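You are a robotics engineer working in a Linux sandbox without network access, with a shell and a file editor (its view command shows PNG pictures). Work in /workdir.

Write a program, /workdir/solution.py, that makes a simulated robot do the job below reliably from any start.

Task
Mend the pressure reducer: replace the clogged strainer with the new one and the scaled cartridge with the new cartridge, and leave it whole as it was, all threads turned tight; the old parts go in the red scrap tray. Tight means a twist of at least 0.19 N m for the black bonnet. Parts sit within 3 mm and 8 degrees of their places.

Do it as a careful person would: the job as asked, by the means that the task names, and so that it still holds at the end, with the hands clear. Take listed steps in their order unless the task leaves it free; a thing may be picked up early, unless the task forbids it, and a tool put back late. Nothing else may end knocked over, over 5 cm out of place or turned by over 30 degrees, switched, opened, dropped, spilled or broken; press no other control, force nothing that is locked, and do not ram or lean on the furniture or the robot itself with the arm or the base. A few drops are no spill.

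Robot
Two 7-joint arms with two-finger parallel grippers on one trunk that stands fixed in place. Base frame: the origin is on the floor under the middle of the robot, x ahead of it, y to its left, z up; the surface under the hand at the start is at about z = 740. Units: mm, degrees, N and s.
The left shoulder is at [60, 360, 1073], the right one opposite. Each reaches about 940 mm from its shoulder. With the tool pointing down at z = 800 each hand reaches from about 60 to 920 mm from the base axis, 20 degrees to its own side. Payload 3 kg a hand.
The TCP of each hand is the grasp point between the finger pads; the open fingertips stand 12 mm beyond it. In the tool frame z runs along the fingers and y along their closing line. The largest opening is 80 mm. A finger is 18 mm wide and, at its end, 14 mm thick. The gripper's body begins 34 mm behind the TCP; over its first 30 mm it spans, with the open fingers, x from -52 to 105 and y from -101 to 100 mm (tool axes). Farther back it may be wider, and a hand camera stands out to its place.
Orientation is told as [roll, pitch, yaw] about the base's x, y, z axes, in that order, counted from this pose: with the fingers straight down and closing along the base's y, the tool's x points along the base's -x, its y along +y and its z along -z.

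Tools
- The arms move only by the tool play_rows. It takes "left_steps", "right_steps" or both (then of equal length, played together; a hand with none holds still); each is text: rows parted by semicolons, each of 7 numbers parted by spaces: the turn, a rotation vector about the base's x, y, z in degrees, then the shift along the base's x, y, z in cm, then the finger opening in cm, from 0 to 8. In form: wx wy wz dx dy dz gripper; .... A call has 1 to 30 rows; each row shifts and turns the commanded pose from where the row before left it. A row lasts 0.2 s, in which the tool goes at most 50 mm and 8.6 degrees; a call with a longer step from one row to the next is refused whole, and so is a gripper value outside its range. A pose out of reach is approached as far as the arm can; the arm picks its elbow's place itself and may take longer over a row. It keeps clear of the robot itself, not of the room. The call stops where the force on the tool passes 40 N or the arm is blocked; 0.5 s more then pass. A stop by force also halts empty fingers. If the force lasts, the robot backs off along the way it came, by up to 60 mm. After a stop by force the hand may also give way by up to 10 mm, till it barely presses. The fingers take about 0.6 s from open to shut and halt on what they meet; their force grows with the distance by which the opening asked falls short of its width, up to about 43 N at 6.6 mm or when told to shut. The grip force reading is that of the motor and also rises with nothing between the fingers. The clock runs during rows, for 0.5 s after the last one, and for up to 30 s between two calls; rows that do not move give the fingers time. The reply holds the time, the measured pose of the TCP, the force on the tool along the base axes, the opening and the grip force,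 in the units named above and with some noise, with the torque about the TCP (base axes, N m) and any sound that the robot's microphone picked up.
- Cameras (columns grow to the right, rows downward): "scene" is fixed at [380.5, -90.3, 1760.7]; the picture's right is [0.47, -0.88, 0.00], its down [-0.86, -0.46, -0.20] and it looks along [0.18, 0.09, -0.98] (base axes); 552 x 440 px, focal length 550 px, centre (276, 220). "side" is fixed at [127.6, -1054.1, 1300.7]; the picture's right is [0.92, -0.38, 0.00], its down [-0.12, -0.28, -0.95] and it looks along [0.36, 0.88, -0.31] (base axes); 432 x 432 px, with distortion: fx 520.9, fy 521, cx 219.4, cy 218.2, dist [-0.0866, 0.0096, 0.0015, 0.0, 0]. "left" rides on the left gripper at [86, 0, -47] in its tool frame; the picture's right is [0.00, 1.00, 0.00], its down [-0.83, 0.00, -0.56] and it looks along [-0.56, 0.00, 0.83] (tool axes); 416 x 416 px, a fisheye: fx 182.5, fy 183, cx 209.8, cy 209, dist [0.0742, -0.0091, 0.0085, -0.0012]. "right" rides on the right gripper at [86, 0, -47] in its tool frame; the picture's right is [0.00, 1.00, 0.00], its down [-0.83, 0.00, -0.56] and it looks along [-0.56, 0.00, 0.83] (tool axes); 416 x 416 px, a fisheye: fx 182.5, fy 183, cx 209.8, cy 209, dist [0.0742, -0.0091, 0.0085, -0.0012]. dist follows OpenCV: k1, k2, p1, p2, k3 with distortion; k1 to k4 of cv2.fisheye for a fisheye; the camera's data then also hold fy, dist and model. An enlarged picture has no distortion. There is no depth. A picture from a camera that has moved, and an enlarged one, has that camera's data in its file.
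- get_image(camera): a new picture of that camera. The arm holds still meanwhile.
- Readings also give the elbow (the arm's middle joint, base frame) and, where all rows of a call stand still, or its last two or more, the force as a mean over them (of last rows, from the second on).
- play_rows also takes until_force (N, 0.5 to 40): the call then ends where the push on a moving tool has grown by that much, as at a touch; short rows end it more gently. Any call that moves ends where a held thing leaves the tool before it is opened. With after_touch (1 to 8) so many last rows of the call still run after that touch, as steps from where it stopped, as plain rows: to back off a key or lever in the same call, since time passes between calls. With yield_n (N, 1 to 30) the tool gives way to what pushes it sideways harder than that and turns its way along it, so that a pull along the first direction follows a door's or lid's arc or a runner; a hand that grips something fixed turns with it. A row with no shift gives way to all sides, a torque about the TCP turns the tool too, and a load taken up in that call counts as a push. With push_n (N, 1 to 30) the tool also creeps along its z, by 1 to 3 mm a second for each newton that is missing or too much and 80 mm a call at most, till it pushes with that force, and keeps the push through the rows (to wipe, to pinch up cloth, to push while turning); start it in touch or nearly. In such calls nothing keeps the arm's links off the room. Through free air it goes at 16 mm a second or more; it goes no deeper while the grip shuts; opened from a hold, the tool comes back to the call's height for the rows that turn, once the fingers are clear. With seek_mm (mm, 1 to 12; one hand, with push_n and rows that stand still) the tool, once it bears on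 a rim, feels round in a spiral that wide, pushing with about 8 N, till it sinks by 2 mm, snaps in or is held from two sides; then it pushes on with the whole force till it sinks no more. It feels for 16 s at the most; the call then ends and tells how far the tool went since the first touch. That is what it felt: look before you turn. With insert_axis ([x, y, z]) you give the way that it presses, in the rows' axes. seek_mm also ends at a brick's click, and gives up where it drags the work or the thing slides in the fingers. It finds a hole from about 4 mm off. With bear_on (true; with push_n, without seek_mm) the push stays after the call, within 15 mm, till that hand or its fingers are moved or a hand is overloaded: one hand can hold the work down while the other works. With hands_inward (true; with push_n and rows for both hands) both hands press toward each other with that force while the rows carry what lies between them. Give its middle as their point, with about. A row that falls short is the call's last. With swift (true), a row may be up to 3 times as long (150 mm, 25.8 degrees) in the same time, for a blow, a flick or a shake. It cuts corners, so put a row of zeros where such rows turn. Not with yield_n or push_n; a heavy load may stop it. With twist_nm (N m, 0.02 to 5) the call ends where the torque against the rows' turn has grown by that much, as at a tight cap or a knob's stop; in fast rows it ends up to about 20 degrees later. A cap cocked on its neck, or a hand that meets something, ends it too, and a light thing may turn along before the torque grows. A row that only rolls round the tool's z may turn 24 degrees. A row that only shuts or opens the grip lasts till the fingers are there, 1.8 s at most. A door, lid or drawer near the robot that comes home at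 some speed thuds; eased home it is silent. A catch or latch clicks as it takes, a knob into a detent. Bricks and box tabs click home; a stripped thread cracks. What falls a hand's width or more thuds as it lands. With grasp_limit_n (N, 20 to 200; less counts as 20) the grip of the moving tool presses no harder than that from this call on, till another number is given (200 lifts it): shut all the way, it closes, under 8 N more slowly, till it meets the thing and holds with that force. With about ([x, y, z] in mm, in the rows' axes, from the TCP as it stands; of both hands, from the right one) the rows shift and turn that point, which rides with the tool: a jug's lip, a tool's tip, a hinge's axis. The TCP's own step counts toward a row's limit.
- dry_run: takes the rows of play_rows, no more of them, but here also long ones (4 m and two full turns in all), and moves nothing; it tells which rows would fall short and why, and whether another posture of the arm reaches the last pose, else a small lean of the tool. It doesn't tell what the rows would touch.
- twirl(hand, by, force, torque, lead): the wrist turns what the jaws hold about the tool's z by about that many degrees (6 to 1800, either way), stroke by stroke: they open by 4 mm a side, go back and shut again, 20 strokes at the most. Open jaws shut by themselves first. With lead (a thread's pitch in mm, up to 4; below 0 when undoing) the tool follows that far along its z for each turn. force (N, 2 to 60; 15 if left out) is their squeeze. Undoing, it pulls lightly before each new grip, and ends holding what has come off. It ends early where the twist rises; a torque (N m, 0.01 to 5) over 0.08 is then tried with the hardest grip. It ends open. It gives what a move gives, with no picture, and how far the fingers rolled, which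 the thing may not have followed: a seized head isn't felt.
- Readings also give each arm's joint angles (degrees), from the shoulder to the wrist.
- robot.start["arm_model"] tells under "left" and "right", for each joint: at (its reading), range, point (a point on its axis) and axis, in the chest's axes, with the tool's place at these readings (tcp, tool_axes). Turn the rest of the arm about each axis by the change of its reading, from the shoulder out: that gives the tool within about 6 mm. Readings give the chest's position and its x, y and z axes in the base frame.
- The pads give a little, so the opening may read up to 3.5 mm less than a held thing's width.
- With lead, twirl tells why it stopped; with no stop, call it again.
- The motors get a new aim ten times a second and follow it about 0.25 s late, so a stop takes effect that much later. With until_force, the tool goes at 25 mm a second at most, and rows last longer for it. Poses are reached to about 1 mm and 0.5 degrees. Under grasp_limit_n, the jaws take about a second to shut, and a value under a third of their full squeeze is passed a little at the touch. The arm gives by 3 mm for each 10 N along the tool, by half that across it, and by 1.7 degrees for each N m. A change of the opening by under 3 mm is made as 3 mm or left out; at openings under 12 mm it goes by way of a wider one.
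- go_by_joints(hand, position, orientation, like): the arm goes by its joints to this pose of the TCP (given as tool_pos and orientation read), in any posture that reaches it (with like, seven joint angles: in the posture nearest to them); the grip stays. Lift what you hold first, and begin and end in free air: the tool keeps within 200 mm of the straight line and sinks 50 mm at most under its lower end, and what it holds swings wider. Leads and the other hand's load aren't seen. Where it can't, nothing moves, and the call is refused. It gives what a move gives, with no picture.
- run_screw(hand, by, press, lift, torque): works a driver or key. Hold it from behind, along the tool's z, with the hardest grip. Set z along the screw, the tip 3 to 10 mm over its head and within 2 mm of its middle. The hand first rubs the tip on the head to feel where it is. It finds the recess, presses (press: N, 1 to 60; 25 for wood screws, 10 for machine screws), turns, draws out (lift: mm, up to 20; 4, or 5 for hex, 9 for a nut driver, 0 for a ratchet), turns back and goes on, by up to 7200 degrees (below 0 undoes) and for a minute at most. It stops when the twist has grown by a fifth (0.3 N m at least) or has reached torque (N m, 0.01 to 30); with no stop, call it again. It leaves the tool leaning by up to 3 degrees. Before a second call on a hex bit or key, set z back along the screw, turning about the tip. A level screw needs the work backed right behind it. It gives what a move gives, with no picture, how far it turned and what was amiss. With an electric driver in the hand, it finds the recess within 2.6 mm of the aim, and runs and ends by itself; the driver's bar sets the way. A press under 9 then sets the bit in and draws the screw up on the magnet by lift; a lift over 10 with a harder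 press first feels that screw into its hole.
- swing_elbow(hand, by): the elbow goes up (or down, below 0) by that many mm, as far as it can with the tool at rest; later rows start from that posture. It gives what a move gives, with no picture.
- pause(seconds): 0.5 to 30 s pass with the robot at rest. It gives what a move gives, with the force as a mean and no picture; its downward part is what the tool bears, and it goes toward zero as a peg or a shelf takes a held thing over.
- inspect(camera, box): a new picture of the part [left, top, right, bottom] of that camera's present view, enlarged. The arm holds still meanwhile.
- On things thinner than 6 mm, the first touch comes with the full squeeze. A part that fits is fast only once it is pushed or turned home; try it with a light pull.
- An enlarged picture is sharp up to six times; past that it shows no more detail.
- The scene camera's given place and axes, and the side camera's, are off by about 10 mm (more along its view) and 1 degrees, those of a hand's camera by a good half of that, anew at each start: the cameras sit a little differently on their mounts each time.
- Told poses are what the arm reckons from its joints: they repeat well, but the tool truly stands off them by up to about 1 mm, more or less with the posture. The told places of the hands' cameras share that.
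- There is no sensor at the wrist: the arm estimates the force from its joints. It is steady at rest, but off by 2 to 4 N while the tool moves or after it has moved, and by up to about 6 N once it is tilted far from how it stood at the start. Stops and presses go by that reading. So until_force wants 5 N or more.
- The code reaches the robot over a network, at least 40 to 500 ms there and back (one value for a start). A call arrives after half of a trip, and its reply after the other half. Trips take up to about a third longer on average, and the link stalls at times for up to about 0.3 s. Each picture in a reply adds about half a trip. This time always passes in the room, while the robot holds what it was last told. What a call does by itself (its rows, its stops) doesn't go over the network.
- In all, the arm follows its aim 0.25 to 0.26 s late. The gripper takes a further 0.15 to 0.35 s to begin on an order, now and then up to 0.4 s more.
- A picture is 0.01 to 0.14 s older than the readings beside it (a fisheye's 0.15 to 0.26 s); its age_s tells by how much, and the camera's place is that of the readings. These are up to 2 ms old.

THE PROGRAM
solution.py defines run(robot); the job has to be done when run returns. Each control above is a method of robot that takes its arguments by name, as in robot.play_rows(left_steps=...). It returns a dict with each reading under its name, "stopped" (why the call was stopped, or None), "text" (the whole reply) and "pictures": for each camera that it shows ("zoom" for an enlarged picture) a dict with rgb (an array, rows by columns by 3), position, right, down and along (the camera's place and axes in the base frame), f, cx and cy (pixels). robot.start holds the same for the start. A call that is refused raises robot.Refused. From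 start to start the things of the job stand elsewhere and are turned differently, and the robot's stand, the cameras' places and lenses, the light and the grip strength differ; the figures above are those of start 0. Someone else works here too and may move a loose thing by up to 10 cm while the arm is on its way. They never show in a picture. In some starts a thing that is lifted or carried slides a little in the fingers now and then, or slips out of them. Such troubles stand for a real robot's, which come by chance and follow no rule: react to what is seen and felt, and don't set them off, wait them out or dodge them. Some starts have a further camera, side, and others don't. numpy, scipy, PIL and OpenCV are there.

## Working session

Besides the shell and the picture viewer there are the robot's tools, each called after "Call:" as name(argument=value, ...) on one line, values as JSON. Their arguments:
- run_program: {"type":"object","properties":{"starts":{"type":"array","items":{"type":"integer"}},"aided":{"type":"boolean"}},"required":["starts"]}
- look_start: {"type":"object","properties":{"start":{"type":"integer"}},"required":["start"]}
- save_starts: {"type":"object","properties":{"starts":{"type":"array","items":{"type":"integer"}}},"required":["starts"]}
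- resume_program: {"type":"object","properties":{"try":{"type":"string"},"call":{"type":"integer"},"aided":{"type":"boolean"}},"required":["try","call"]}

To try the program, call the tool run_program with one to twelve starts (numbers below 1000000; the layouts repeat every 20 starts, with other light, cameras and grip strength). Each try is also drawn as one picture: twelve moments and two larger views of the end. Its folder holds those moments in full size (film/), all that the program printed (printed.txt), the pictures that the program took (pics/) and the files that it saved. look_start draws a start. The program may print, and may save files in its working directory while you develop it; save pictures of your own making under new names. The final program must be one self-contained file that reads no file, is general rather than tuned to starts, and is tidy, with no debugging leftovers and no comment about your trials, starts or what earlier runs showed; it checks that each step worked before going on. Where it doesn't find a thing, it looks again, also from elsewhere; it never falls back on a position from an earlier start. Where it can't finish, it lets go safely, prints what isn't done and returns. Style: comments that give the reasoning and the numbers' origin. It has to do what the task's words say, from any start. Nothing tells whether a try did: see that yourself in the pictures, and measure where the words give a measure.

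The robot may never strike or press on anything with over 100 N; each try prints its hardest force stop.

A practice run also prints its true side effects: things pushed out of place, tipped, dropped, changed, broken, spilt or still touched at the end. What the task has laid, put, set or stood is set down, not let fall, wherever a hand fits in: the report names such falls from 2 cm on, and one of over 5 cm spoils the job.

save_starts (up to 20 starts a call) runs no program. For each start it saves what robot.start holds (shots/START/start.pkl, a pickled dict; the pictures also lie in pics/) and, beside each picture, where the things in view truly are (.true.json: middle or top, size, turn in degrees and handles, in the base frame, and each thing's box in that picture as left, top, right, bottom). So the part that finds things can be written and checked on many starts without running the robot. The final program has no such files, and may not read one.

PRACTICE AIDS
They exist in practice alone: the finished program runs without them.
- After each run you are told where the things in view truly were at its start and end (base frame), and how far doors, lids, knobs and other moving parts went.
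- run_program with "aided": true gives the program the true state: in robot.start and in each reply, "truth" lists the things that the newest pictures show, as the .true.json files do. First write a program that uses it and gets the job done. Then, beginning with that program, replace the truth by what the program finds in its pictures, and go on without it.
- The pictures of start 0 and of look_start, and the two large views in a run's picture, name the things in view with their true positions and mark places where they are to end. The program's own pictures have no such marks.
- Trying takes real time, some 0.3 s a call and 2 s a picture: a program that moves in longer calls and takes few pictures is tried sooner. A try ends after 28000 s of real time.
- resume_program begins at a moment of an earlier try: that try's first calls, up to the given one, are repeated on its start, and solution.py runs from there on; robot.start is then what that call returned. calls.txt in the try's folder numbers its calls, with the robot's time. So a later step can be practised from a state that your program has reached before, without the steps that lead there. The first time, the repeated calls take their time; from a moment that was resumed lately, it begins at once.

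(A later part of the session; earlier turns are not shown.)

Call:
run_program(starts=[2366,2362,2364,2368,2371,2373,2375,2377], aided=true)

```text
start 2366: the program ran to its end; ended at 1754 s after 958 calls; force stops 0; side effects: none; picture: runs/058_start2366/film.png
truly, at the start (base frame, mm): new strainer middle [457.0, -44.0, 759.0], turned 60.0 degrees; new cartridge middle [646.0, -158.0, 769.0], turned -4.0 degrees; black bonnet middle [585.0, 15.0, 857.0], turned -90.0 degrees; scrap top [534.0, 195.0, 744.0], turned -101.0 degrees; red-handled ball valve middle [554.0, 399.0, 765.0], turned -84.0 degrees; long cut tube middle [642.0, 310.0, 754.0], turned 0.0 degrees; long cut tube middle [690.0, 310.0, 754.0], turned 0.0 degrees; bright copper tee middle [497.0, 336.0, 749.0], turned 175.0 degrees; bright end cap middle [502.0, 445.0, 747.0], turned 90.0 degrees; bright copper elbow middle [568.0, 506.0, 749.0], turned 155.0 degrees; long cut tube middle [738.0, 310.0, 754.0], turned 0.0 degrees; bright end cap middle [494.0, 500.0, 747.0], turned 90.0 degrees; red scrap tray middle [534.0, 195.0, 754.0], turned -101.0 degrees; bright end cap middle [500.0, 555.0, 747.0], turned 90.0 degrees; blue-handled ball valve middle [534.0, 612.0, 765.0], turned -98.0 degrees; medium cut tube middle [608.0, 672.0, 778.0], turned 90.0 degrees
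truly, at the end (base frame, mm): new strainer middle [584.0, 15.0, 803.0], turned 158.0 degrees; new cartridge middle [584.0, 15.0, 818.0], turned -126.0 degrees; black bonnet middle [585.0, 15.0, 857.0], turned 58.0 degrees; clogged strainer middle [558.0, 188.0, 763.0], turned -88.0 degrees; scaled cartridge middle [512.0, 199.0, 773.0], turned -90.0 degrees; scrap top [534.0, 195.0, 744.0], turned -101.0 degrees; red scrap tray middle [534.0, 195.0, 754.0], turned -101.0 degrees; long cut tube middle [642.0, 310.0, 754.0], turned 0.0 degrees; bright copper tee middle [497.0, 336.0, 749.0], turned 175.0 degrees; long cut tube middle [690.0, 310.0, 754.0], turned 0.0 degrees; red-handled ball valve middle [554.0, 399.0, 765.0], turned -84.0 degrees; long cut tube middle [738.0, 310.0, 754.0], turned 0.0 degrees; bright end cap middle [502.0, 445.0, 747.0], turned 90.0 degrees; bright end cap middle [494.0, 500.0, 747.0], turned 90.0 degrees; bright end cap middle [500.0, 555.0, 747.0], turned 90.0 degrees; pressure reducer leaflet middle [864.0, -13.0, 873.0], turned -89.0 degrees
Trouble: the held thing left the tool
Trouble: the spring plate had to be pushed into the open
Trouble: the spring plate had to be pushed into the open
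Trouble: the held thing left the tool
Trouble: the spring plate had to be pushed into the open
Trouble: the held thing left the tool
Trouble: the held thing left the tool
Trouble: stopped in row 4 (right hand): the held thing left the tool
Trouble: stopped in row 3 (right hand): the held thing left the tool
Trouble: the spring plate may have been moved
Trouble: the new cartridge had to be pushed into the open
Trouble: the new cartridge had to be pushed into the open
Trouble: the new cartridge had to be pushed into the open
The bonnet sinks no more and bears a twist of 0.54 N m.
Done.

start 2362: the program ran to its end; ended at 1052 s after 653 calls; force stops 0; side effects: none; picture: runs/058_start2362/film.png
truly, at the start (base frame, mm): new strainer middle [450.0, -10.0, 759.0], turned 8.0 degrees; new cartridge middle [617.0, -148.0, 769.0], turned 52.0 degrees; black bonnet middle [535.0, -35.0, 857.0], turned -90.0 degrees; scrap top [465.0, 152.0, 744.0], turned -99.0 degrees; long cut tube middle [640.0, 260.0, 754.0], turned 0.0 degrees; long cut tube middle [592.0, 260.0, 754.0], turned 0.0 degrees; long cut tube middle [688.0, 260.0, 754.0], turned 0.0 degrees; red-handled ball valve middle [504.0, 349.0, 765.0], turned -84.0 degrees; red scrap tray middle [465.0, 152.0, 754.0], turned -99.0 degrees; bright copper tee middle [447.0, 286.0, 749.0], turned 175.0 degrees; pressure reducer leaflet middle [828.0, -24.0, 873.0], turned -96.0 degrees; bright end cap middle [452.0, 395.0, 747.0], turned 90.0 degrees
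truly, at the end (base frame, mm): new strainer middle [535.0, -35.0, 803.0], turned 8.0 degrees; new cartridge middle [535.0, -34.0, 818.0], turned 52.0 degrees; black bonnet middle [535.0, -35.0, 857.0], turned -156.0 degrees; clogged strainer middle [489.0, 149.0, 763.0], turned -89.0 degrees; scaled cartridge middle [442.0, 155.0, 773.0], turned -90.0 degrees; scrap top [465.0, 152.0, 744.0], turned -99.0 degrees; red scrap tray middle [465.0, 152.0, 754.0], turned -99.0 degrees; long cut tube middle [592.0, 260.0, 754.0], turned 0.0 degrees; bright copper tee middle [447.0, 286.0, 749.0], turned 175.0 degrees; red-handled ball valve middle [504.0, 349.0, 765.0], turned -84.0 degrees; long cut tube middle [640.0, 260.0, 754.0], turned 0.0 degrees; long cut tube middle [688.0, 260.0, 754.0], turned 0.0 degrees; bright end cap middle [452.0, 395.0, 747.0], turned 90.0 degrees; blue-handled ball valve middle [484.0, 562.0, 765.0], turned -98.0 degrees; bright end cap middle [444.0, 450.0, 747.0], turned 90.0 degrees; bright end cap middle [450.0, 505.0, 747.0], turned 90.0 degrees
Trouble: the held thing left the tool
Trouble: the held thing left the tool
Trouble: the held thing left the tool
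Trouble: the held thing left the tool
The bonnet sinks no more and bears a twist of 0.64 N m.
Done.

start 2364: the program ran to its end; ended at 1225 s after 673 calls; force stops 0; side effects: none; picture: runs/058_start2364/film.png
truly, at the start (base frame, mm): new strainer middle [457.0, -13.0, 759.0], turned -73.0 degrees; new cartridge middle [439.0, -93.0, 769.0], turned 178.0 degrees; black bonnet middle [535.0, 15.0, 857.0], turned -90.0 degrees; scrap top [667.0, 31.0, 744.0], turned 124.0 degrees; long cut tube middle [592.0, 310.0, 754.0], turned 0.0 degrees; long cut tube middle [640.0, 310.0, 754.0], turned 0.0 degrees; red-handled ball valve middle [504.0, 399.0, 765.0], turned -84.0 degrees; long cut tube middle [688.0, 310.0, 754.0], turned 0.0 degrees
truly, at the end (base frame, mm): new strainer middle [534.0, 15.0, 803.0], turned -76.0 degrees; new cartridge middle [534.0, 15.0, 818.0], turned 177.0 degrees; black bonnet middle [535.0, 15.0, 857.0], turned -27.0 degrees; clogged strainer middle [643.0, 23.0, 763.0], turned -60.0 degrees; scaled cartridge middle [686.0, 48.0, 773.0], turned -90.0 degrees; scrap top [665.0, 35.0, 744.0], turned 120.0 degrees; red scrap tray middle [665.0, 35.0, 754.0], turned 120.0 degrees; pressure reducer leaflet middle [866.0, 19.0, 873.0], turned -90.0 degrees; bright end cap middle [444.0, 500.0, 747.0], turned 90.0 degrees; long cut tube middle [640.0, 310.0, 754.0], turned 0.0 degrees; bright end cap middle [452.0, 445.0, 747.0], turned 90.0 degrees; long cut tube middle [688.0, 310.0, 754.0], turned 0.0 degrees; red-handled ball valve middle [504.0, 399.0, 765.0], turned -84.0 degrees; long cut tube middle [592.0, 310.0, 754.0], turned 0.0 degrees; bright end cap middle [450.0, 555.0, 747.0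], turned 90.0 degrees; blue-handled ball valve middle [484.0, 612.0, 765.0], turned -98.0 degrees
Trouble: the held thing left the tool
Trouble: the bonnet had to be pushed into the open
Trouble: the arm fell short
Trouble: the tray has been moved
Trouble: the held thing left the tool
The bonnet sinks no more and bears a twist of 0.58 N m.
Done.

start 2368: the program ran to its end; ended at 2110 s after 1231 calls; force stops 0; side effects: none; picture: runs/058_start2368/film.png
truly, at the start (base frame, mm): new strainer middle [425.0, -87.0, 759.0], turned -178.0 degrees; new cartridge middle [549.0, -234.0, 769.0], turned 153.0 degrees; black bonnet middle [535.0, -85.0, 857.0], turned -90.0 degrees; scrap top [491.0, 93.0, 744.0], turned -86.0 degrees; long cut tube middle [592.0, 210.0, 754.0], turned 0.0 degrees; long cut tube middle [640.0, 210.0, 754.0], turned 0.0 degrees; red-handled ball valve middle [504.0, 299.0, 765.0], turned -84.0 degrees; long cut tube middle [688.0, 210.0, 754.0], turned 0.0 degrees; red scrap tray middle [491.0, 93.0, 754.0], turned -86.0 degrees; bright copper tee middle [447.0, 236.0, 749.0], turned 175.0 degrees; bright end cap middle [452.0, 345.0, 747.0], turned 90.0 degrees; bright copper elbow middle [517.0, 406.0, 749.0], turned 155.0 degrees; bright end cap middle [444.0, 400.0, 747.0], turned 90.0 degrees
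truly, at the end (base frame, mm): new strainer middle [536.0, -85.0, 803.0], turned -178.0 degrees; new cartridge middle [536.0, -85.0, 818.0], turned 153.0 degrees; yellow slip ring middle [536.0, -84.0, 833.0], turned -179.0 degrees; red valve spring middle [535.0, -84.0, 852.0], turned -31.0 degrees; brass spring plate middle [590.0, -82.0, 751.0], turned -111.0 degrees; black bonnet middle [631.0, -148.0, 791.0], turned 110.0 degrees; clogged strainer middle [517.0, 94.0, 763.0], turned 0.0 degrees; scaled cartridge middle [470.0, 92.0, 773.0], turned -90.0 degrees; scrap top [491.0, 93.0, 744.0], turned -86.0 degrees; pressure reducer leaflet middle [809.0, -82.0, 873.0], turned -107.0 degrees; blue-handled ball valve middle [484.0, 512.0, 765.0], turned -98.0 degrees; red scrap tray middle [491.0, 93.0, 754.0], turned -86.0 degrees; bright end cap middle [450.0, 455.0, 747.0], turned 90.0 degrees; bright end cap middle [444.0, 400.0, 747.0], turned 90.0 degrees; medium cut tube middle [558.0, 572.0, 778.0], turned 90.0 degrees; bright copper tee middle [457.0, 584.0, 749.0], turned -172.0 degrees
Trouble: the held thing left the tool
Trouble: the held thing left the tool
Trouble: the held thing left the tool
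Trouble: the held thing left the tool
Stopped: it keeps going wrong. Not done: fit the spring plate, fit the bonnet, tighten the bonnet

start 2371: the program ran to its end; ended at 972 s after 590 calls; force stops 0; side effects: none; picture: runs/058_start2371/film.png
truly, at the start (base frame, mm): new strainer middle [693.0, 26.0, 759.0], turned -14.0 degrees; new cartridge middle [679.0, -174.0, 769.0], turned 154.0 degrees; black bonnet middle [535.0, -85.0, 857.0], turned -90.0 degrees; scrap top [481.0, 118.0, 744.0], turned -98.0 degrees; long cut tube middle [640.0, 210.0, 754.0], turned 0.0 degrees; long cut tube middle [592.0, 210.0, 754.0], turned 0.0 degrees; long cut tube middle [688.0, 210.0, 754.0], turned 0.0 degrees; red-handled ball valve middle [504.0, 299.0, 765.0], turned -84.0 degrees
truly, at the end (base frame, mm): new strainer middle [535.0, -85.0, 803.0], turned -13.0 degrees; new cartridge middle [536.0, -85.0, 818.0], turned 154.0 degrees; black bonnet middle [535.0, -85.0, 857.0], turned 93.0 degrees; clogged strainer middle [504.0, 116.0, 763.0], turned -135.0 degrees; scaled cartridge middle [461.0, 122.0, 773.0], turned -90.0 degrees; scrap top [481.0, 118.0, 744.0], turned -98.0 degrees; red scrap tray middle [481.0, 118.0, 754.0], turned -98.0 degrees; long cut tube middle [592.0, 210.0, 754.0], turned 0.0 degrees; bright copper tee middle [447.0, 236.0, 749.0], turned 175.0 degrees; long cut tube middle [640.0, 210.0, 754.0], turned 0.0 degrees; red-handled ball valve middle [504.0, 299.0, 765.0], turned -84.0 degrees; long cut tube middle [688.0, 210.0, 754.0], turned 0.0 degrees; bright end cap middle [452.0, 345.0, 747.0], turned 90.0 degrees; blue-handled ball valve middle [484.0, 512.0, 765.0], turned -98.0 degrees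; bright end cap middle [450.0, 455.0, 747.0], turned 90.0 degrees; bright copper elbow middle [518.0, 406.0, 749.0], turned 155.0 degrees
Trouble: the held thing left the tool
Trouble: the held thing left the tool
Trouble: the held thing left the tool
Trouble: the held thing left the tool
The bonnet sinks no more and bears a twist of 0.52 N m.
Done.

start 2373: the program ran to its end; ended at 1247 s after 688 calls; force stops 0; side effects: none; picture: runs/058_start2373/film.png
truly, at the start (base frame, mm): new strainer middle [442.0, -42.0, 759.0], turned -111.0 degrees; new cartridge middle [616.0, 21.0, 769.0], turned 67.0 degrees; black bonnet middle [535.0, -85.0, 857.0], turned -90.0 degrees; scrap top [473.0, 124.0, 744.0], turned -71.0 degrees; red-handled ball valve middle [504.0, 299.0, 765.0], turned -84.0 degrees; long cut tube middle [592.0, 210.0, 754.0], turned 0.0 degrees; long cut tube middle [640.0, 210.0, 754.0], turned 0.0 degrees; long cut tube middle [688.0, 210.0, 754.0], turned 0.0 degrees; bright copper tee middle [447.0, 236.0, 749.0], turned 175.0 degrees; red scrap tray middle [473.0, 124.0, 754.0], turned -71.0 degrees; bright end cap middle [452.0, 345.0, 747.0], turned 90.0 degrees; bright copper elbow middle [517.0, 406.0, 749.0], turned 155.0 degrees; bright end cap middle [444.0, 400.0, 747.0], turned 90.0 degrees
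truly, at the end (base frame, mm): new strainer middle [535.0, -85.0, 803.0], turned -110.0 degrees; new cartridge middle [535.0, -86.0, 818.0], turned 68.0 degrees; black bonnet middle [535.0, -85.0, 857.0], turned 94.0 degrees; clogged strainer middle [450.0, 115.0, 763.0], turned -89.0 degrees; scaled cartridge middle [495.0, 131.0, 773.0], turned -90.0 degrees; scrap top [473.0, 124.0, 744.0], turned -71.0 degrees; red scrap tray middle [473.0, 124.0, 754.0], turned -71.0 degrees; bright copper tee middle [447.0, 236.0, 749.0], turned 175.0 degrees; long cut tube middle [592.0, 210.0, 754.0], turned 0.0 degrees; red-handled ball valve middle [504.0, 299.0, 765.0], turned -84.0 degrees; long cut tube middle [640.0, 210.0, 754.0], turned 0.0 degrees; bright end cap middle [452.0, 345.0, 747.0], turned 90.0 degrees; long cut tube middle [688.0, 210.0, 754.0], turned 0.0 degrees; blue-handled ball valve middle [484.0, 512.0, 765.0], turned -98.0 degrees; bright end cap middle [450.0, 455.0, 747.0], turned 90.0 degrees; bright end cap middle [444.0, 400.0, 747.0], turned 90.0 degrees
Trouble: the held thing left the tool
Trouble: the held thing left the tool
Trouble: stopped in row 21 (right hand): the held thing left the tool
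Trouble: the held thing left the tool
Trouble: the held thing left the tool
The bonnet sinks no more and bears a twist of 0.54 N m.
Done.

start 2375: the program ran to its end; ended at 1459 s after 760 calls; force stops 0; side effects: none; picture: runs/058_start2375/film.png
truly, at the start (base frame, mm): new strainer middle [602.0, -153.0, 759.0], turned 46.0 degrees; new cartridge middle [686.0, 37.0, 769.0], turned -31.0 degrees; black bonnet middle [535.0, 15.0, 857.0], turned -90.0 degrees; scrap top [479.0, 193.0, 744.0], turned -57.0 degrees; long cut tube middle [592.0, 310.0, 754.0], turned 0.0 degrees; long cut tube middle [640.0, 310.0, 754.0], turned 0.0 degrees; red-handled ball valve middle [504.0, 399.0, 765.0], turned -84.0 degrees; long cut tube middle [688.0, 310.0, 754.0], turned 0.0 degrees; bright copper tee middle [447.0, 336.0, 749.0], turned 175.0 degrees; bright end cap middle [452.0, 445.0, 747.0], turned 90.0 degrees; bright copper elbow middle [517.0, 506.0, 749.0], turned 155.0 degrees; red scrap tray middle [479.0, 193.0, 754.0], turned -57.0 degrees; bright end cap middle [444.0, 500.0, 747.0], turned 90.0 degrees
truly, at the end (base frame, mm): new strainer middle [536.0, 16.0, 803.0], turned 47.0 degrees; new cartridge middle [536.0, 16.0, 818.0], turned -31.0 degrees; black bonnet middle [535.0, 15.0, 857.0], turned 91.0 degrees; clogged strainer middle [458.0, 180.0, 763.0], turned -90.0 degrees; scaled cartridge middle [501.0, 206.0, 773.0], turned -89.0 degrees; scrap top [479.0, 192.0, 744.0], turned -57.0 degrees; red scrap tray middle [479.0, 192.0, 754.0], turned -57.0 degrees; bright copper tee middle [447.0, 336.0, 749.0], turned 175.0 degrees; long cut tube middle [592.0, 310.0, 754.0], turned 0.0 degrees; red-handled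 ball valve middle [504.0, 399.0, 765.0], turned -84.0 degrees; long cut tube middle [640.0, 310.0, 754.0], turned 0.0 degrees; long cut tube middle [688.0, 310.0, 754.0], turned 0.0 degrees; bright end cap middle [452.0, 445.0, 747.0], turned 90.0 degrees; bright end cap middle [444.0, 500.0, 747.0], turned 90.0 degrees; bright end cap middle [450.0, 555.0, 747.0], turned 90.0 degrees; blue-handled ball valve middle [484.0, 612.0, 765.0], turned -98.0 degrees
Trouble: the held thing left the tool
Trouble: the held thing left the tool
Trouble: the held thing left the tool
Trouble: the held thing left the tool
The bonnet sinks no more and bears a twist of 0.49 N m.
Done.

start 2377: the program ran to its end; ended at 1431 s after 812 calls; force stops 0; side effects: none; picture: runs/058_start2377/film.png
truly, at the start (base frame, mm): new strainer middle [472.0, 4.0, 759.0], turned 91.0 degrees; new cartridge middle [718.0, -144.0, 769.0], turned -159.0 degrees; black bonnet middle [535.0, -35.0, 857.0], turned -90.0 degrees; scrap top [475.0, 161.0, 744.0], turned -97.0 degrees; long cut tube middle [592.0, 260.0, 754.0], turned 0.0 degrees; long cut tube middle [640.0, 260.0, 754.0], turned 0.0 degrees; red-handled ball valve middle [504.0, 349.0, 765.0], turned -84.0 degrees; long cut tube middle [688.0, 260.0, 754.0], turned 0.0 degrees; bright copper tee middle [447.0, 286.0, 749.0], turned 175.0 degrees; red scrap tray middle [475.0, 161.0, 754.0], turned -97.0 degrees; bright end cap middle [452.0, 395.0, 747.0], turned 90.0 degrees; bright copper elbow middle [517.0, 456.0, 749.0], turned 155.0 degrees; bright end cap middle [444.0, 450.0, 747.0], turned 90.0 degrees; riser leaflet middle [899.0, 450.0, 873.0], turned -90.0 degrees
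truly, at the end (base frame, mm): new strainer middle [535.0, -35.0, 803.0], turned 90.0 degrees; new cartridge middle [535.0, -34.0, 818.0], turned -157.0 degrees; black bonnet middle [535.0, -35.0, 857.0], turned 93.0 degrees; clogged strainer middle [499.0, 157.0, 763.0], turned -121.0 degrees; scaled cartridge middle [451.0, 164.0, 773.0], turned -90.0 degrees; scrap top [475.0, 161.0, 744.0], turned -97.0 degrees; red scrap tray middle [475.0, 161.0, 754.0], turned -97.0 degrees; long cut tube middle [592.0, 260.0, 754.0], turned 0.0 degrees; bright copper tee middle [447.0, 286.0, 749.0], turned 175.0 degrees; long cut tube middle [640.0, 260.0, 754.0], turned 0.0 degrees; red-handled ball valve middle [504.0, 349.0, 765.0], turned -84.0 degrees; long cut tube middle [688.0, 260.0, 754.0], turned 0.0 degrees; bright end cap middle [452.0, 395.0, 747.0], turned 90.0 degrees; blue-handled ball valve middle [484.0, 562.0, 765.0], turned -98.0 degrees; bright end cap middle [444.0, 450.0, 747.0], turned 90.0 degrees; bright end cap middle [450.0, 505.0, 747.0], turned 90.0 degrees
Trouble: the held thing left the tool
Trouble: the held thing left the tool
Trouble: the held thing left the tool
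Trouble: the held thing left the tool
Trouble: stopped in row 7 (right hand): the held thing left the tool
Trouble: stopped in row 6 (right hand): the held thing left the tool
The bonnet sinks no more and bears a twist of 0.63 N m.
Done.
```

```bash
cd /workdir; ls; ls runs | tail -15; wc -l dev/src/*.py; wc -l runs/058_start2368/log.txt; tail -60 runs/058_start2368/log.txt | cut -c1-220
```

```text
__pycache__
dev
mont.py
pics
runs
shots
solution.py
start0
057_start2365
057_start2366
057_start2369
057_start2372
057_start2374
057_start2376
057_start2379
058_start2362
058_start2364
058_start2366
058_start2368
058_start2371
058_start2373
058_start2375
058_start2377
   105 dev/src/dbg.py
   653 dev/src/p1.py
  1139 dev/src/p2.py
    36 dev/src/x1.py
    40 dev/src/x2.py
    24 dev/src/x3.py
    34 dev/src/x4.py
    34 dev/src/x5.py
    19 dev/src/x6.py
    41 dev/src/x7.py
    37 dev/src/x8.py
    26 dev/src/x9.py
  2188 total
804 runs/058_start2368/log.txt
2004.0   short by -0.28
2004.0   release bonnet r [ 632.1 -149.8  813.6] [ 0.1  0.1 19.9] 35.0
2009.8     fit #328 bonnet sc 0.57 foot [ 632.  -149.7  740. ] tilt 0.5 shift [-0.3 -0.3  0. ] err [-0.4 -0.8 -0.1] 0
2009.8 PICK SPRING PLATE r [ 631.6 -149.7  866.7] [ 0.2  0.1 19.9] 61.0
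2009.8     chose [ 631.4 -149.8  813. ] [ 0  0 20] cost 0.34 clear 20
2009.8     chose [516.8  94.2 787.5] [0 0 5] cost 0.45 clear 20
2009.8   shove spring plate r [ 631.6 -149.7  866.7] [ 0.2  0.1 19.9] 61.0
2009.8   PLAN bonnet
2016.0     fit #330 bonnet sc 0.57 foot [ 632.  -149.6  740. ] tilt 0.5 shift [-0.   0.1  0.1] err [-0.4 -0.7  0. ] 0
2025.1   park bonnet r [ 631.6 -149.6  813. ] [ 0.2  0.1 19.9] 35.0
2025.1     chose [ 630.7 -149.1  813.2] [ 0.  0. 20.] cost 0.49 clear 20
2025.1   spot tilt 0 [ 96. -64.   0.] [ 0.  0. 20.] then [] cpu 0.39
2025.1   route bonnet [ 96.1 -64.4  72.9] [ 95.4 -63.8  91. ] yaw 20.0 20.0 edge -152.0 cpu 0.04
2029.0   lower bonnet r [ 631.  -148.4  831.6] [ 0.2  0.1 19.9] 35.0
2029.0     fit #332 bonnet sc 0.54 foot [ 631.1 -148.8  758. ] tilt 0.4 shift [-0.2 -0.4 -0.6] err [-0.2 -0.9  0. ] 0
2035.8     fit #333 bonnet sc 0.53 foot [ 631.6 -149.6  739.8] tilt 0.8 shift [ 0.   0.4 -0.1] err [-0.  -0.4 -0.2] 0
2035.8   short by -0.51
2035.8   release bonnet r [ 631.  -149.2  813.5] [-0.2 -0.2 19.9] 35.0
2041.7     fit #334 bonnet sc 0.56 foot [ 631.3 -149.7  740.2] tilt 0.4 shift [-0.7 -0.2  0.4] err [-0.  -0.8  0.2] 0
2041.7 PICK SPRING PLATE r [ 630.8 -148.9  866.7] [-0.2 -0.2 19.9] 61.0
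2041.7     chose [ 630.8 -149.8  813.3] [ 0  0 20] cost 0.33 clear 20
2041.7     chose [516.8  94.2 787.5] [0 0 5] cost 0.45 clear 20
2041.7   shove spring plate r [ 630.8 -148.9  866.7] [-0.2 -0.2 19.9] 61.0
2041.7   PLAN bonnet
2048.0     fit #336 bonnet sc 0.56 foot [ 631.5 -149.6  740.1] tilt 0.4 shift [ 0.2  0.  -0.1] err [ 0.1 -0.7  0.1] 0
2056.9   park bonnet r [ 631.4 -150.   813.3] [-0.2 -0.1 20.4] 35.0
2056.9     chose [ 631.4 -149.9  813.4] [ 0.  0. 20.] cost 0.49 clear 20
2056.9   spot tilt 0 [ 96. -64.   0.] [ 0.  0. 20.] then [] cpu 0.38
2056.9   route bonnet [ 95.7 -64.4  73. ] [ 96.1 -64.6  91.2] yaw 20.0 20.0 edge -152.0 cpu 0.04
2060.9   lower bonnet r [ 631.  -150.2  831.4] [-0.2 -0.1 20.4] 35.0
2060.9     fit #338 bonnet sc 0.56 foot [ 630.8 -150.2  758.1] tilt 0.4 shift [-0.3 -0.4 -0.1] err [-0.6 -0.3  0.1] 0
2067.7     fit #339 bonnet sc 0.54 foot [ 632.5 -148.9  739.8] tilt 0.3 shift [-0.  -0.2 -0.2] err [-0.7 -1.1 -0.2] 0
2067.7   short by -0.36
2067.7   release bonnet r [ 633.  -148.8  813.3] [ 0.   0.1 20. ] 35.0
2073.7     fit #340 bonnet sc 0.58 foot [ 632.2 -149.3  740. ] tilt 0.5 shift [-0.6 -0.5  0.2] err [-0.2 -0.4  0. ] 0
2073.7 PICK SPRING PLATE r [ 632.2 -149.5  866.4] [ 0.   0.1 20. ] 61.0
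2073.7     chose [ 631.7 -149.4  813.1] [ 0  0 20] cost 0.34 clear 20
2073.7     chose [516.8  94.2 787.5] [0 0 5] cost 0.45 clear 20
2073.7   shove spring plate r [ 632.2 -149.5  866.4] [ 0.   0.1 20. ] 61.0
2073.7   PLAN bonnet
2080.0     fit #342 bonnet sc 0.57 foot [ 632.1 -149.2  740.1] tilt 0.4 shift [-0.1  0.1  0.1] err [-0.2 -0.3  0.1] 0
2089.1   park bonnet r [ 632.1 -149.2  813.3] [ 0.1  0.1 20. ] 34.8
2089.1     chose [ 631.1 -149.3  813.4] [ 0.  0. 20.] cost 0.49 clear 20
2089.1   spot tilt 0 [ 96. -64.   0.] [ 0.  0. 20.] then [] cpu 0.35
2089.1   route bonnet [ 96.3 -64.   73. ] [ 95.8 -63.9  91.2] yaw 20.0 20.0 edge -152.0 cpu 0.04
2092.9   lower bonnet r [ 631.8 -149.6  831.3] [ 0.1  0.1 20. ] 34.8
2092.9     fit #344 bonnet sc 0.56 foot [ 631.5 -149.6  757.8] tilt 0.4 shift [-0.3 -0.1 -0.3] err [-0.8 -0.7 -0.2] 0
2099.6     fit #345 bonnet sc 0.54 foot [ 631.  -148.9  739.6] tilt 0.4 shift [-0.2  0.  -0.1] err [-0.4 -0.9 -0.4] 0
2099.6   short by -0.62
2099.6   release bonnet r [ 631.4 -148.8  813.2] [ 0.   0.1 20.1] 34.8
2105.3     fit #346 bonnet sc 0.57 foot [ 631.  -149.   740.1] tilt 0.4 shift [-0.4 -0.1  0.5] err [-0.4 -1.   0.1] 0
2105.3 PRINT Stopped: it keeps going wrong. Not done: fit the spring plate, fit the bonnet, tighten the bonnet
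2109.3 END bonnet [631.0, -148.0, 791.0] 0
2109.3 END spring [535.0, -84.0, 852.0] 180
2109.3 END spring plate [590.0, -82.0, 751.0] 0
2109.3 END slip ring [536.0, -84.0, 833.0] 0
2109.3 END old cartridge [470.0, 92.0, 773.0] 0
2109.3 END old strainer [517.0, 94.0, 763.0] 0
2109.3 END new strainer [536.0, -85.0, 803.0] 0
2109.3 END new cartridge [536.0, -85.0, 818.0] 0
```

```bash
cd /workdir; cat runs/058_start2368/printed.txt | cut -c1-220 | head -60
```

```text
Trouble: the held thing left the tool
Trouble: the held thing left the tool
Trouble: the held thing left the tool
Trouble: the held thing left the tool
Stopped: it keeps going wrong. Not done: fit the spring plate, fit the bonnet, tighten the bonnet
```

```bash
cd /workdir; sed -n 1,420p dev/src/p2.py
```

```text
# ------------------------------------------------------------------------------------------- room

def block(low, high, step):
    """Points on the faces of a box."""
    points = lattice(*(np.linspace(a, b, math.ceil((b - a) / step) + 1) for a, b in zip(low, high)))
    return points[np.any((points == low) | (points == high), axis=1)]


# The gripper's body, its plug, the camera's stalk, the wrist and the last links, in tool axes. The
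# task gives the first 30 mm; the rest was measured in the side camera. All reach 4 mm too far forward.
GRIPPER = np.vstack([block((-22, -101, -110), (22, 101, -30), 12), block((-52, -18, -85), (-22, 18, -36), 12),
                     block((22, -18, -100), (115, 18, -36), 12), block((-50, -85, -170), (50, 85, -101), 20),
                     *(Solid.circle(r, z, 20) for r, z in ((75, -166), (95, -166), (115, -166), (115, -200),
                                                           (115, -245), (115, -290)))])


def hand_shape(opening):
    """Points of the hand, with fingertips 1 mm longer than they are."""
    finger = np.vstack([block((-9, 0, -2), (9, 14, 13), 7), block((-9, 6, -30), (9, 26, -12), 9)]) + [0, opening / 2, 0]
    return np.vstack([GRIPPER, finger, finger * [1, -1, 1]])


class Room:
    """A map of how high things stand, as it is and with everything grown sideways by 1 to 5 cells."""

    CELL = 4

    def __init__(self, corner, heights):
        self.corner = corner
        self.grown = np.dstack([cv2.dilate(heights, disc(cells)) for cells in range(6)]) + corner[2]

    @classmethod
    def cells(cls, points, corner, shape):
        places = (points[..., :2] - corner[:2]) / cls.CELL + 0.5
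        return tuple(np.clip(places[..., k], 0, shape[k] - 1).astype(int) for k in (0, 1))

    def rise(self, points):
        """How far the points have to rise to clear each of the maps."""
        return (self.grown[self.cells(points, self.corner, self.grown.shape)] - points[:, 2:]).max(0)

    def clearance(self, points):
        """How far they could stray sideways, up to 20 mm. Below zero they touch something."""
        return self.CELL * (np.sum(self.rise(points) <= 0) - 1)


MARGIN = 45   # parts are kept this far from the mat's edges: two radii of the widest


class Bench:
    """The bench round the valve. Whatever hides the green mat in all the views counts as in the way."""

    def __init__(self, centre, views):
        self.centre, self.tray = centre, None
        reach = np.arange(-400, 401, Room.CELL)
        self.ground = (centre + lattice(reach, reach, [0])).reshape(len(reach), len(reach), 3)
        green = np.zeros(self.ground.shape[:2], bool)
        for view in views:
            # Within 50 degrees of straight down the camera has none of the hand in view.
            steep = np.linalg.norm((self.ground - view.eye)[..., :2], axis=-1) < 1.2 * (view.eye - centre)[2]
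            green |= steep & (sample(view.colour('green'), view.project(self.ground)) > 0.5)
        labels, _ = ndimage.label(ndimage.binary_opening(ndimage.binary_closing(green), disc(2)))
        bare = labels == np.argmax(np.bincount(labels[labels > 0], minlength=2))
        # A strip of mat is over 120 mm deep, and only the leaflet hides its far side over more than 140 mm.
        columns = np.flatnonzero(bare.sum(0) * Room.CELL > 120)
        if len(columns) < 50:
            raise GiveUp('the mat is nowhere to be seen')
        x = self.ground[..., 0]
        far = ndimage.grey_closing(ndimage.grey_opening(np.where(bare, x, -np.inf).max(0)[columns], 15), 35)
        self.behind = x - np.interp(np.arange(len(reach)), columns, far)   # behind the leaflet's foot
        self.edge = np.median(np.where(bare, x, np.inf).min(0)[columns])   # the bench's front
        self.top = (x >= self.edge) & (self.behind < 0)
        self.mat = self.top & (np.arange(len(reach)) >= columns[0]) & (np.arange(len(reach)) <= columns[-1])
        self.inland = ndimage.distance_transform_edt(self.mat) * Room.CELL
        self.clutter = self.mat & ~bare
        blue = self.ground[sample(views[-1].colour('blue'), views[-1].project(self.ground + UP * BASE_HEIGHT)) > 0.5]
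        # The pipes run the way in which the outline of their base plate takes in the most blue.
        self.pipe_heading = np.argmax([within(blue, centre, way, BASE_HALF + 3).clip(0, 6).sum() for way in range(180)])
        self.clutter &= within(self.ground, centre, self.pipe_heading, BASE_HALF) < -10

    @property
    def level(self):
        return self.centre[2]

    def cell(self, points):
        return Room.cells(points, self.ground[0, 0], self.ground.shape)

    def explain(self, body):
        """A part that has been found explains the patch where it and its shadow hide the mat.
        What is then left under 12 mm wide is too small for a fitting."""
        self.clutter &= np.linalg.norm((self.ground - body.centre)[..., :2], axis=-1) > body.solid.radius + 12
        self.clutter = ndimage.binary_opening(self.clutter, np.ones((3, 3)))

    def room(self, bodies, clutter=40.0):
        """The other job's fittings are up to 40 mm high. The leaflet is 265, and leans back by 0.45 mm a mm."""
        heights = np.maximum(clutter * self.clutter, np.clip(self.behind / 0.45, 0, 280))
        heights[within(self.ground, self.centre, self.pipe_heading, BASE_HALF) > -2] = BASE_HEIGHT
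        if self.tray:
            inside = within(self.ground, *self.tray, TRAY_HALF)
            heights[inside > -1] = TRAY_HEIGHT
            heights[inside > 8] = TRAY_FLOOR
        for body in bodies:
            skin = body.skin(5)
            np.maximum.at(heights, self.cell(skin), skin[:, 2] - self.level)
        return Room(self.ground[0, 0], heights.astype(np.float32))

    def spots(self, arms):
        """Places on the mat, 16 mm apart and handy for those arms, each with a cost. Ahead and to the
        right of the valve, what slips is least likely to roll off the bench or out of reach."""
        best = self.centre + [100, -70, 0]
        return [(spot, 0.04 * math.dist(spot, best)) for spot in self.ground[::4, ::4][self.inland[::4, ::4] > MARGIN]
                if 60 < math.dist(spot, self.centre) < 260 and all(arm.handy(spot) for arm in arms)]

    def tray_ends(self):
        """Two places 48 mm apart: the 38 mm parts then clear each other and the walls by 8 mm or more."""
        centre, heading = self.tray
        ends = [centre + UP * TRAY_FLOOR + way * direction(90, heading) for way in (24, -24)]
        return sorted(ends, key=lambda end: -math.dist(end, self.centre))


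# A pose of the hand. Its cost is weighed against the worth of its clearance, which is 7 for the
# first 4 mm, 12 for 12 mm and 15 at the most.
Pose = namedtuple('Pose', 'pos angles cost', defaults=[0])
AMPLE = 11   # the merit of a plain grasp with 12 mm of clearance


def ranked(poses, room, shape):
    """Yields (merit, pose) for the poses in which the shape touches nothing, the best first.
    A pose is only tried against the map once it could be the best."""
    queue = sorted((pose.cost - 15, index, False, pose) for index, pose in enumerate(poses))
    while queue:
        rank, index, tried, pose = heapq.heappop(queue)
        if tried:
            yield -rank, pose
        elif (clearance := room.clearance(pose.pos + shape @ attitude(pose.angles).T)) >= 0:
            heapq.heappush(queue, (pose.cost - 15 * math.sqrt(clearance / 20), index, True, pose))


YAWS = np.arange(-55, 186, 15)    # the right wrist turns that far at any place on the mat; the left mirrors it
PAD = 3                           # the middle of the 18 mm square pads, along the tool's z
SLIDE = 18                        # a part that slides down by the pads' length is out of them
SWEEP = 200                       # a leaning hand takes up this much room beside its part
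SPARE = 6                         # the open fingers pass a part by this much on each side
TIPPING = 25                      # by their outlines, the parts tip over at 22 to 38 degrees


def opening_for(name):
    return 2 * (PARTS[name].solid.radius + SPARE)


def fingers_for(name):
    """The hand, opened for that part."""
    return hand_shape(opening_for(name))


def lean_of(axis):
    """The pitch of the hand at which an axis, given in tool axes, points straight up."""
    return math.degrees(math.atan2(axis[0], -axis[2]))


def grasps(name, body, mirror=1):
    """Poses in which the fingers straddle the part.

    An upright part is held above its hold, so that it can be fitted; the hand leans only for room.
    One that lies is taken by its waist, with the hand leaning as far towards its top as it can. The
    bench leaves the gripper's body about 50 degrees on the plug's side and 25 on the camera's, so
    what is more than that can't be made up for when the part is set down, and counts double.
    """
    part, yaws = PARTS[name], mirror * YAWS
    if 12 <= body.tilt < 168:
        heading = math.degrees(math.atan2(body.axis[1], body.axis[0]))
        yaws = [yaw for yaw in heading + np.arange(-360, 361, 180) if -105 < mirror * yaw < 235]
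    poses, rolls = [], (0, -10, 10) if 45 < body.tilt < 135 else (0,)
    for angles in itertools.product(rolls, (0, -15, -28, 15, 30, 40, 45, 50), yaws):
        rot = attitude(angles)
        lean = lean_of(body.axis @ rot)
        if name in REVERSIBLE:
            lean = (lean + 90) % 180 - 90
        cost = 0.6 * abs(angles[0]) + 0.1 * abs(angles[1]) + 0.3 * (abs(lean) + max(0, lean - 50, -lean - 25))
        if body.upright:
            along = part.hold + 9 * (abs(body.axis @ rot[:, 0]) + abs(body.axis @ rot[:, 2]))
        else:
            along = part.waist if body.tilt < 150 else part.solid.height - part.waist
        # Drawn back a little, the fingertips may clear what they would otherwise touch.
        for back in (0, 1.5) if body.upright else (0, 1.5, 3, 4.5, 6):
            pos = body.foot + body.axis * along - rot[:, 2] * (PAD + back)
            poses.append(Pose(pos, np.array(angles), cost + back))
    return poses


def shoves(name, body, room, whole, edge, mirror=1):
    """Yields (pose, shift, whether to press) by which the shut fingers move a part to where it can be
    grasped. They push it from behind or, if they don't fit there, draw it along under their tips.
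    room is without the part and whole with it. It may roll on by 100 mm, but not to x = edge."""
    skin, shape, fingers, shifts = body.skin(23), hand_shape(0), fingers_for(name), []
    allowed = max(room.rise(skin)[0], 0) + 3   # the map knows no overhangs, so it may start out under a pipe
    for way in (direction(90, heading) for heading in range(0, 360, 15)):
        for length in range(20, 141, 20):
            if room.rise(skin + length * way)[0] > allowed or body.centre[0] + (length + 100) * way[0] < edge:
                break
            moved = body.carried(np.eye(3), (length - 15) * way)   # it may lag or veer by that much
            if best := next(ranked(grasps(name, moved, mirror), room, fingers), None):
                shifts.append((0.3 * length - best[0], length * way))
                break
    for press, (_, shift) in itertools.product((False, True), sorted(shifts, key=lambda entry: entry[0])):
        way = unit(shift)
        if press:
            tips = [skin[np.argmax(skin @ (UP + forward * way))] - UP for forward in (0.1, 0.5)]
        else:
            behind = body.centre + way * (((skin - body.centre) @ way).min() - 20)
            tips = [np.array([*behind[:2], z]) for z in np.arange(skin[:, 2].min() + 3, body.centre[2] + 2, 5)]
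        poses = [Pose(tip - 12 * attitude(angles)[:, 2], np.array(angles), 0.1 * abs(angles[1]) + index)
                 for index, tip in enumerate(tips) for angles in itertools.product((0,), (0, -20, 20), mirror * YAWS)]
        for _, pose in ranked(poses, room if press else whole, shape):
            points = pose.pos + shape @ attitude(pose.angles).T
            if all(room.clearance(points + share * (shift + 10 * way)) >= 0 for share in np.linspace(0, 1, 20)):
                yield pose, shift + 10 * way, press


# -------------------------------------------------------------------------------------------- arm

class Arm:
    """Moves one hand in straight lines to a place and a [roll, pitch, yaw]."""

    def __init__(self, robot, side):
        self.robot, self.side, self.opening = robot, side, 80
        self.mirror = 1 if side == 'right' else -1
        self.rest = np.array([400, -480 * self.mirror, NOMINAL_BENCH + 410])   # out of the other's way
        self.mount, self.mat, self.last_wide = np.zeros(6), None, None         # of its camera
        self.read(robot.start)
        self.aim, self.aim_angles, self.first_joints = self.pos, self.angles, self.joints

    def read(self, reply):
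        names = 'tool_pos', 'orientation', 'finger_gap', 'torque', 'joint angles'
        self.pos, self.angles, self.gap, self.torque, self.joints = (
            np.array(reply[f'{self.side}_{name}'], float) for name in names)
        lowest = self.mirror * YAWS.mean() - 180
        self.angles[2] = (self.angles[2] - lowest) % 360 + lowest
        self.rot = attitude(self.angles)

    def offset(self, point):
        """The level way from the shoulder to the point."""
        return point[:2] - [60, -360 * self.mirror]

    def handy(self, point):
        """Pointing down, the hand gets 805 mm from the shoulder at the bench, and less higher up."""
        return np.linalg.norm(self.offset(point)) < 765

    def reckon(self, share):
        """The commanded pose is never told. After a stop it is taken from the measured one, and in
        free air it is drawn halfway there, so that no error stays."""
        self.aim = self.aim + share * (self.pos - self.aim)
        self.aim_angles = self.aim_angles + share * (self.angles - self.aim_angles)

    def rows(self, pos, angles, step, swing):
        """Rows from the commanded pose on. The robot reads two decimals, so each row makes up for
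        the rounding before it. A still row at the end lets the arm settle."""
        count = math.ceil(max(math.dist(pos, self.aim) / step, math.dist(angles, self.aim_angles) / swing, 1))
        rows, at, rot = [], self.aim, attitude(self.aim_angles)
        for pose in np.linspace([*self.aim, *self.aim_angles], [*pos, *angles], count + 1)[1:]:
            spin = Rotation.from_matrix(attitude(pose[3:]) @ rot.T).as_rotvec(degrees=True).round(2)
            shift = ((pose[:3] - at) / 10).round(2)
            at, rot = at + 10 * shift, turn(spin) @ rot
            rows.append([*spin, *shift])
        return rows + [[0] * 6]

    def steps(self, rows):
        text = '; '.join(' '.join(f'{value:.2f}' for value in (*row, self.opening / 10)) for row in rows)
        return {f'{self.side}_steps': text}

    def play(self, rows, **options):
        """Gives whether the rows ended at a touch that was asked for."""
        for first in range(0, len(rows), 30):
            reply = self.robot.play_rows(**self.steps(rows[first:first + 30]), **options)
            self.read(reply)
            if reply['stopped'] or 'push_n' in options:
                self.reckon(1)
                if 'push_n' in options or 'was asked' in reply['stopped']:
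                    return True
                raise Trouble(reply['stopped'].split(';')[0])
        return False

    def go(self, pos=None, angles=None, step=20, swing=8, **options):
        pos = self.aim if pos is None else np.array(pos, float)
        angles = self.aim_angles if angles is None else np.array(angles, float)
        if self.play(self.rows(pos, angles, step, swing), **options):
            return True
        self.aim, self.aim_angles = pos, angles
        if np.linalg.norm(self.pos - pos) > 8:
            self.reckon(1)
            raise OutOfReach('the arm fell short')
        return False

    def rise(self, height, step=20):
        """Straight up to that height, or as far as the arm gets."""
        if height > self.aim[2] + 1:
            with contextlib.suppress(OutOfReach):
                self.go([*self.aim[:2], height], step=step)

    def unwind(self):
        """Leaning far outward can flip the wrist over (joint 5), and straight moves don't undo that."""
        if abs(self.joints[4]) > 90:
            self.rise(self.rest[2] - 80)
            with contextlib.suppress(self.robot.Refused):
                self.read(self.robot.go_by_joints(hand=self.side, position=self.rest.tolist(), orientation=[0, 0, 0],
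                                                  like=self.first_joints.tolist()))
                self.reckon(1)

    def reaches(self, pos, angles, height):
        """Whether the arm gets to that height over the pose, and down to it."""
        over = max(height - pos[2], 0)
        rows = self.rows(pos + over * UP, np.array(angles, float), 100, 30) + [[0, 0, 0, 0, 0, -over / 10]]
        return 'every row is in reach' in self.robot.dry_run(**self.steps(rows))['text']

    def grip(self, opening, **options):
        self.opening = opening
        self.play([[0] * 6], **options)


# ---------------------------------------------------------------------------------------- looking

SURE = 0.35   # a true fit scores over 0.45, and one that has missed its part under 0.25
# From the valve: over it, where the camera has the whole mat in view, and then round about.
VANTAGES = [(86, 0, 300), (0, 0, 300), (60, 150, 300), (60, -150, 300), (110, -260, 320), (-30, -130, 280)]


class Scene:
    """Knows where everything is, keeps that up to date by looking, and moves the hand through it."""

    def __init__(self, robot):
        self.robot, self.left, self.right = robot, Arm(robot, 'left'), Arm(robot, 'right')
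        self.arm, self.bench = self.right, None
        self.things = {}       # the bodies whose place is known, but for the held one
        self.lost = {}         # parts that have to be found, each as it was last seen
        self.fallen = None     # the one of them that slipped out of the fingers
        self.doubted = set()   # parts that have been looked for during the present step
        self.held, self.in_hand, self.width = None, None, 0   # its name, body in tool axes and width at the pads

    def carried(self):
        return self.in_hand.carried(self.arm.rot, self.arm.pos)

    def others(self, name):
        """All that may hide the named thing."""
        bodies = [body for other, body in self.things.items() if other != name]
        if self.held not in (None, name):
            bodies.append(self.carried())
        return bodies + [self.bench.tray] if self.bench.tray and name != 'tray' else bodies

    def seated(self, name, raised=0):
        return Body(PARTS[name].solid, self.bench.centre + UP * (PARTS[name].seat + raised))

    def in_valve(self, body, reach=15):
        return np.linalg.norm((body.centre - self.bench.centre)[:2]) < reach and body.centre[2] > self.bench.level + 45

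    def in_tray(self, body):
        tray = self.bench.tray
        return tray is not None and within(body.centre, *tray, TRAY_HALF) > 8 and body.centre[2] < tray.centre[2] + 60

    def loose(self):
        return {name: body for name, body in self.things.items() if name in PARTS and not self.in_valve(body)}

    def gripping(self):
        """Whether the shut fingers stand at the part's width. The pads give by up to 3.5 mm."""
        return abs(self.arm.gap - self.width + 1.5) < 3.5

    def shape(self, opening):
        """The hand with what it holds, in tool axes."""
        hand = hand_shape(opening)
        return np.vstack([hand, self.in_hand.skin(61)]) if self.held else hand

    def room(self):
        return self.bench.room([*self.things.values(), *self.lost.values()])

    def free_height(self):
        """The empty hand passes over the tallest part, wherever on the mat someone may have put that."""
        return 0 if self.held else self.bench.level + BONNET.height + 25

    def headroom(self, start, end):
        """The least height that clears all on the straight way between two poses: by 8 mm, or by as
        much as a held part can slide down. The fingers may open or close on the way."""
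        arm, room = self.arm, self.room()
        shape = np.vstack([self.shape(opening) for opening in np.linspace(arm.gap, arm.opening, 4)])
        start, end = (np.array([*pose.pos[:2], 0, *pose.angles]) for pose in (start, end))
        path = np.linspace(start, end, int(np.linalg.norm(end - start) / 4) + 2)
        height = max(room.rise(pose[:3] + shape @ attitude(pose[3:]).T)[3] for pose in path)
        return max(height + (SLIDE if self.held else 8), self.free_height())

    def travel(self, pos, angles):
        """Up, across and down, and no higher than need be: what slips then falls the least."""
        arm = self.arm
        height = self.headroom(Pose(arm.aim, arm.aim_angles), Pose(pos, angles))
        step = 12 if self.held else 30
        arm.rise(height, step)
        arm.go([*pos[:2], max(height, pos[2])], angles, step)
        arm.reckon(0.5)
        if height > pos[2] and arm.go(pos, angles, step, until_force=12):
            raise Trouble('the hand met something on the way down')
        if self.held and not self.gripping():
            raise Trouble('it slipped out')

    def take_arm_for(self, point):
        """The right arm does the job. The left one only fetches what has got out of its reach."""
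        arm = self.left if point[1] > 0 and not self.right.handy(point) else self.right
        if arm is not self.arm and not self.held:
            self.travel(self.arm.rest, [0, 0, 0])
            self.arm = arm

    def view(self, picture):
        arm = self.arm
        return View(picture, arm.mount, Hand(arm.pos, arm.rot, arm.gap), arm.mat)

    def wide(self):
        arm = self.arm
        picture = self.robot.get_image(camera=arm.side)['pictures'][arm.side]
        if self.bench is None:
            arm.mat = mat_colour(picture)
        arm.last_wide = self.view(picture)
        return arm.last_wide
```

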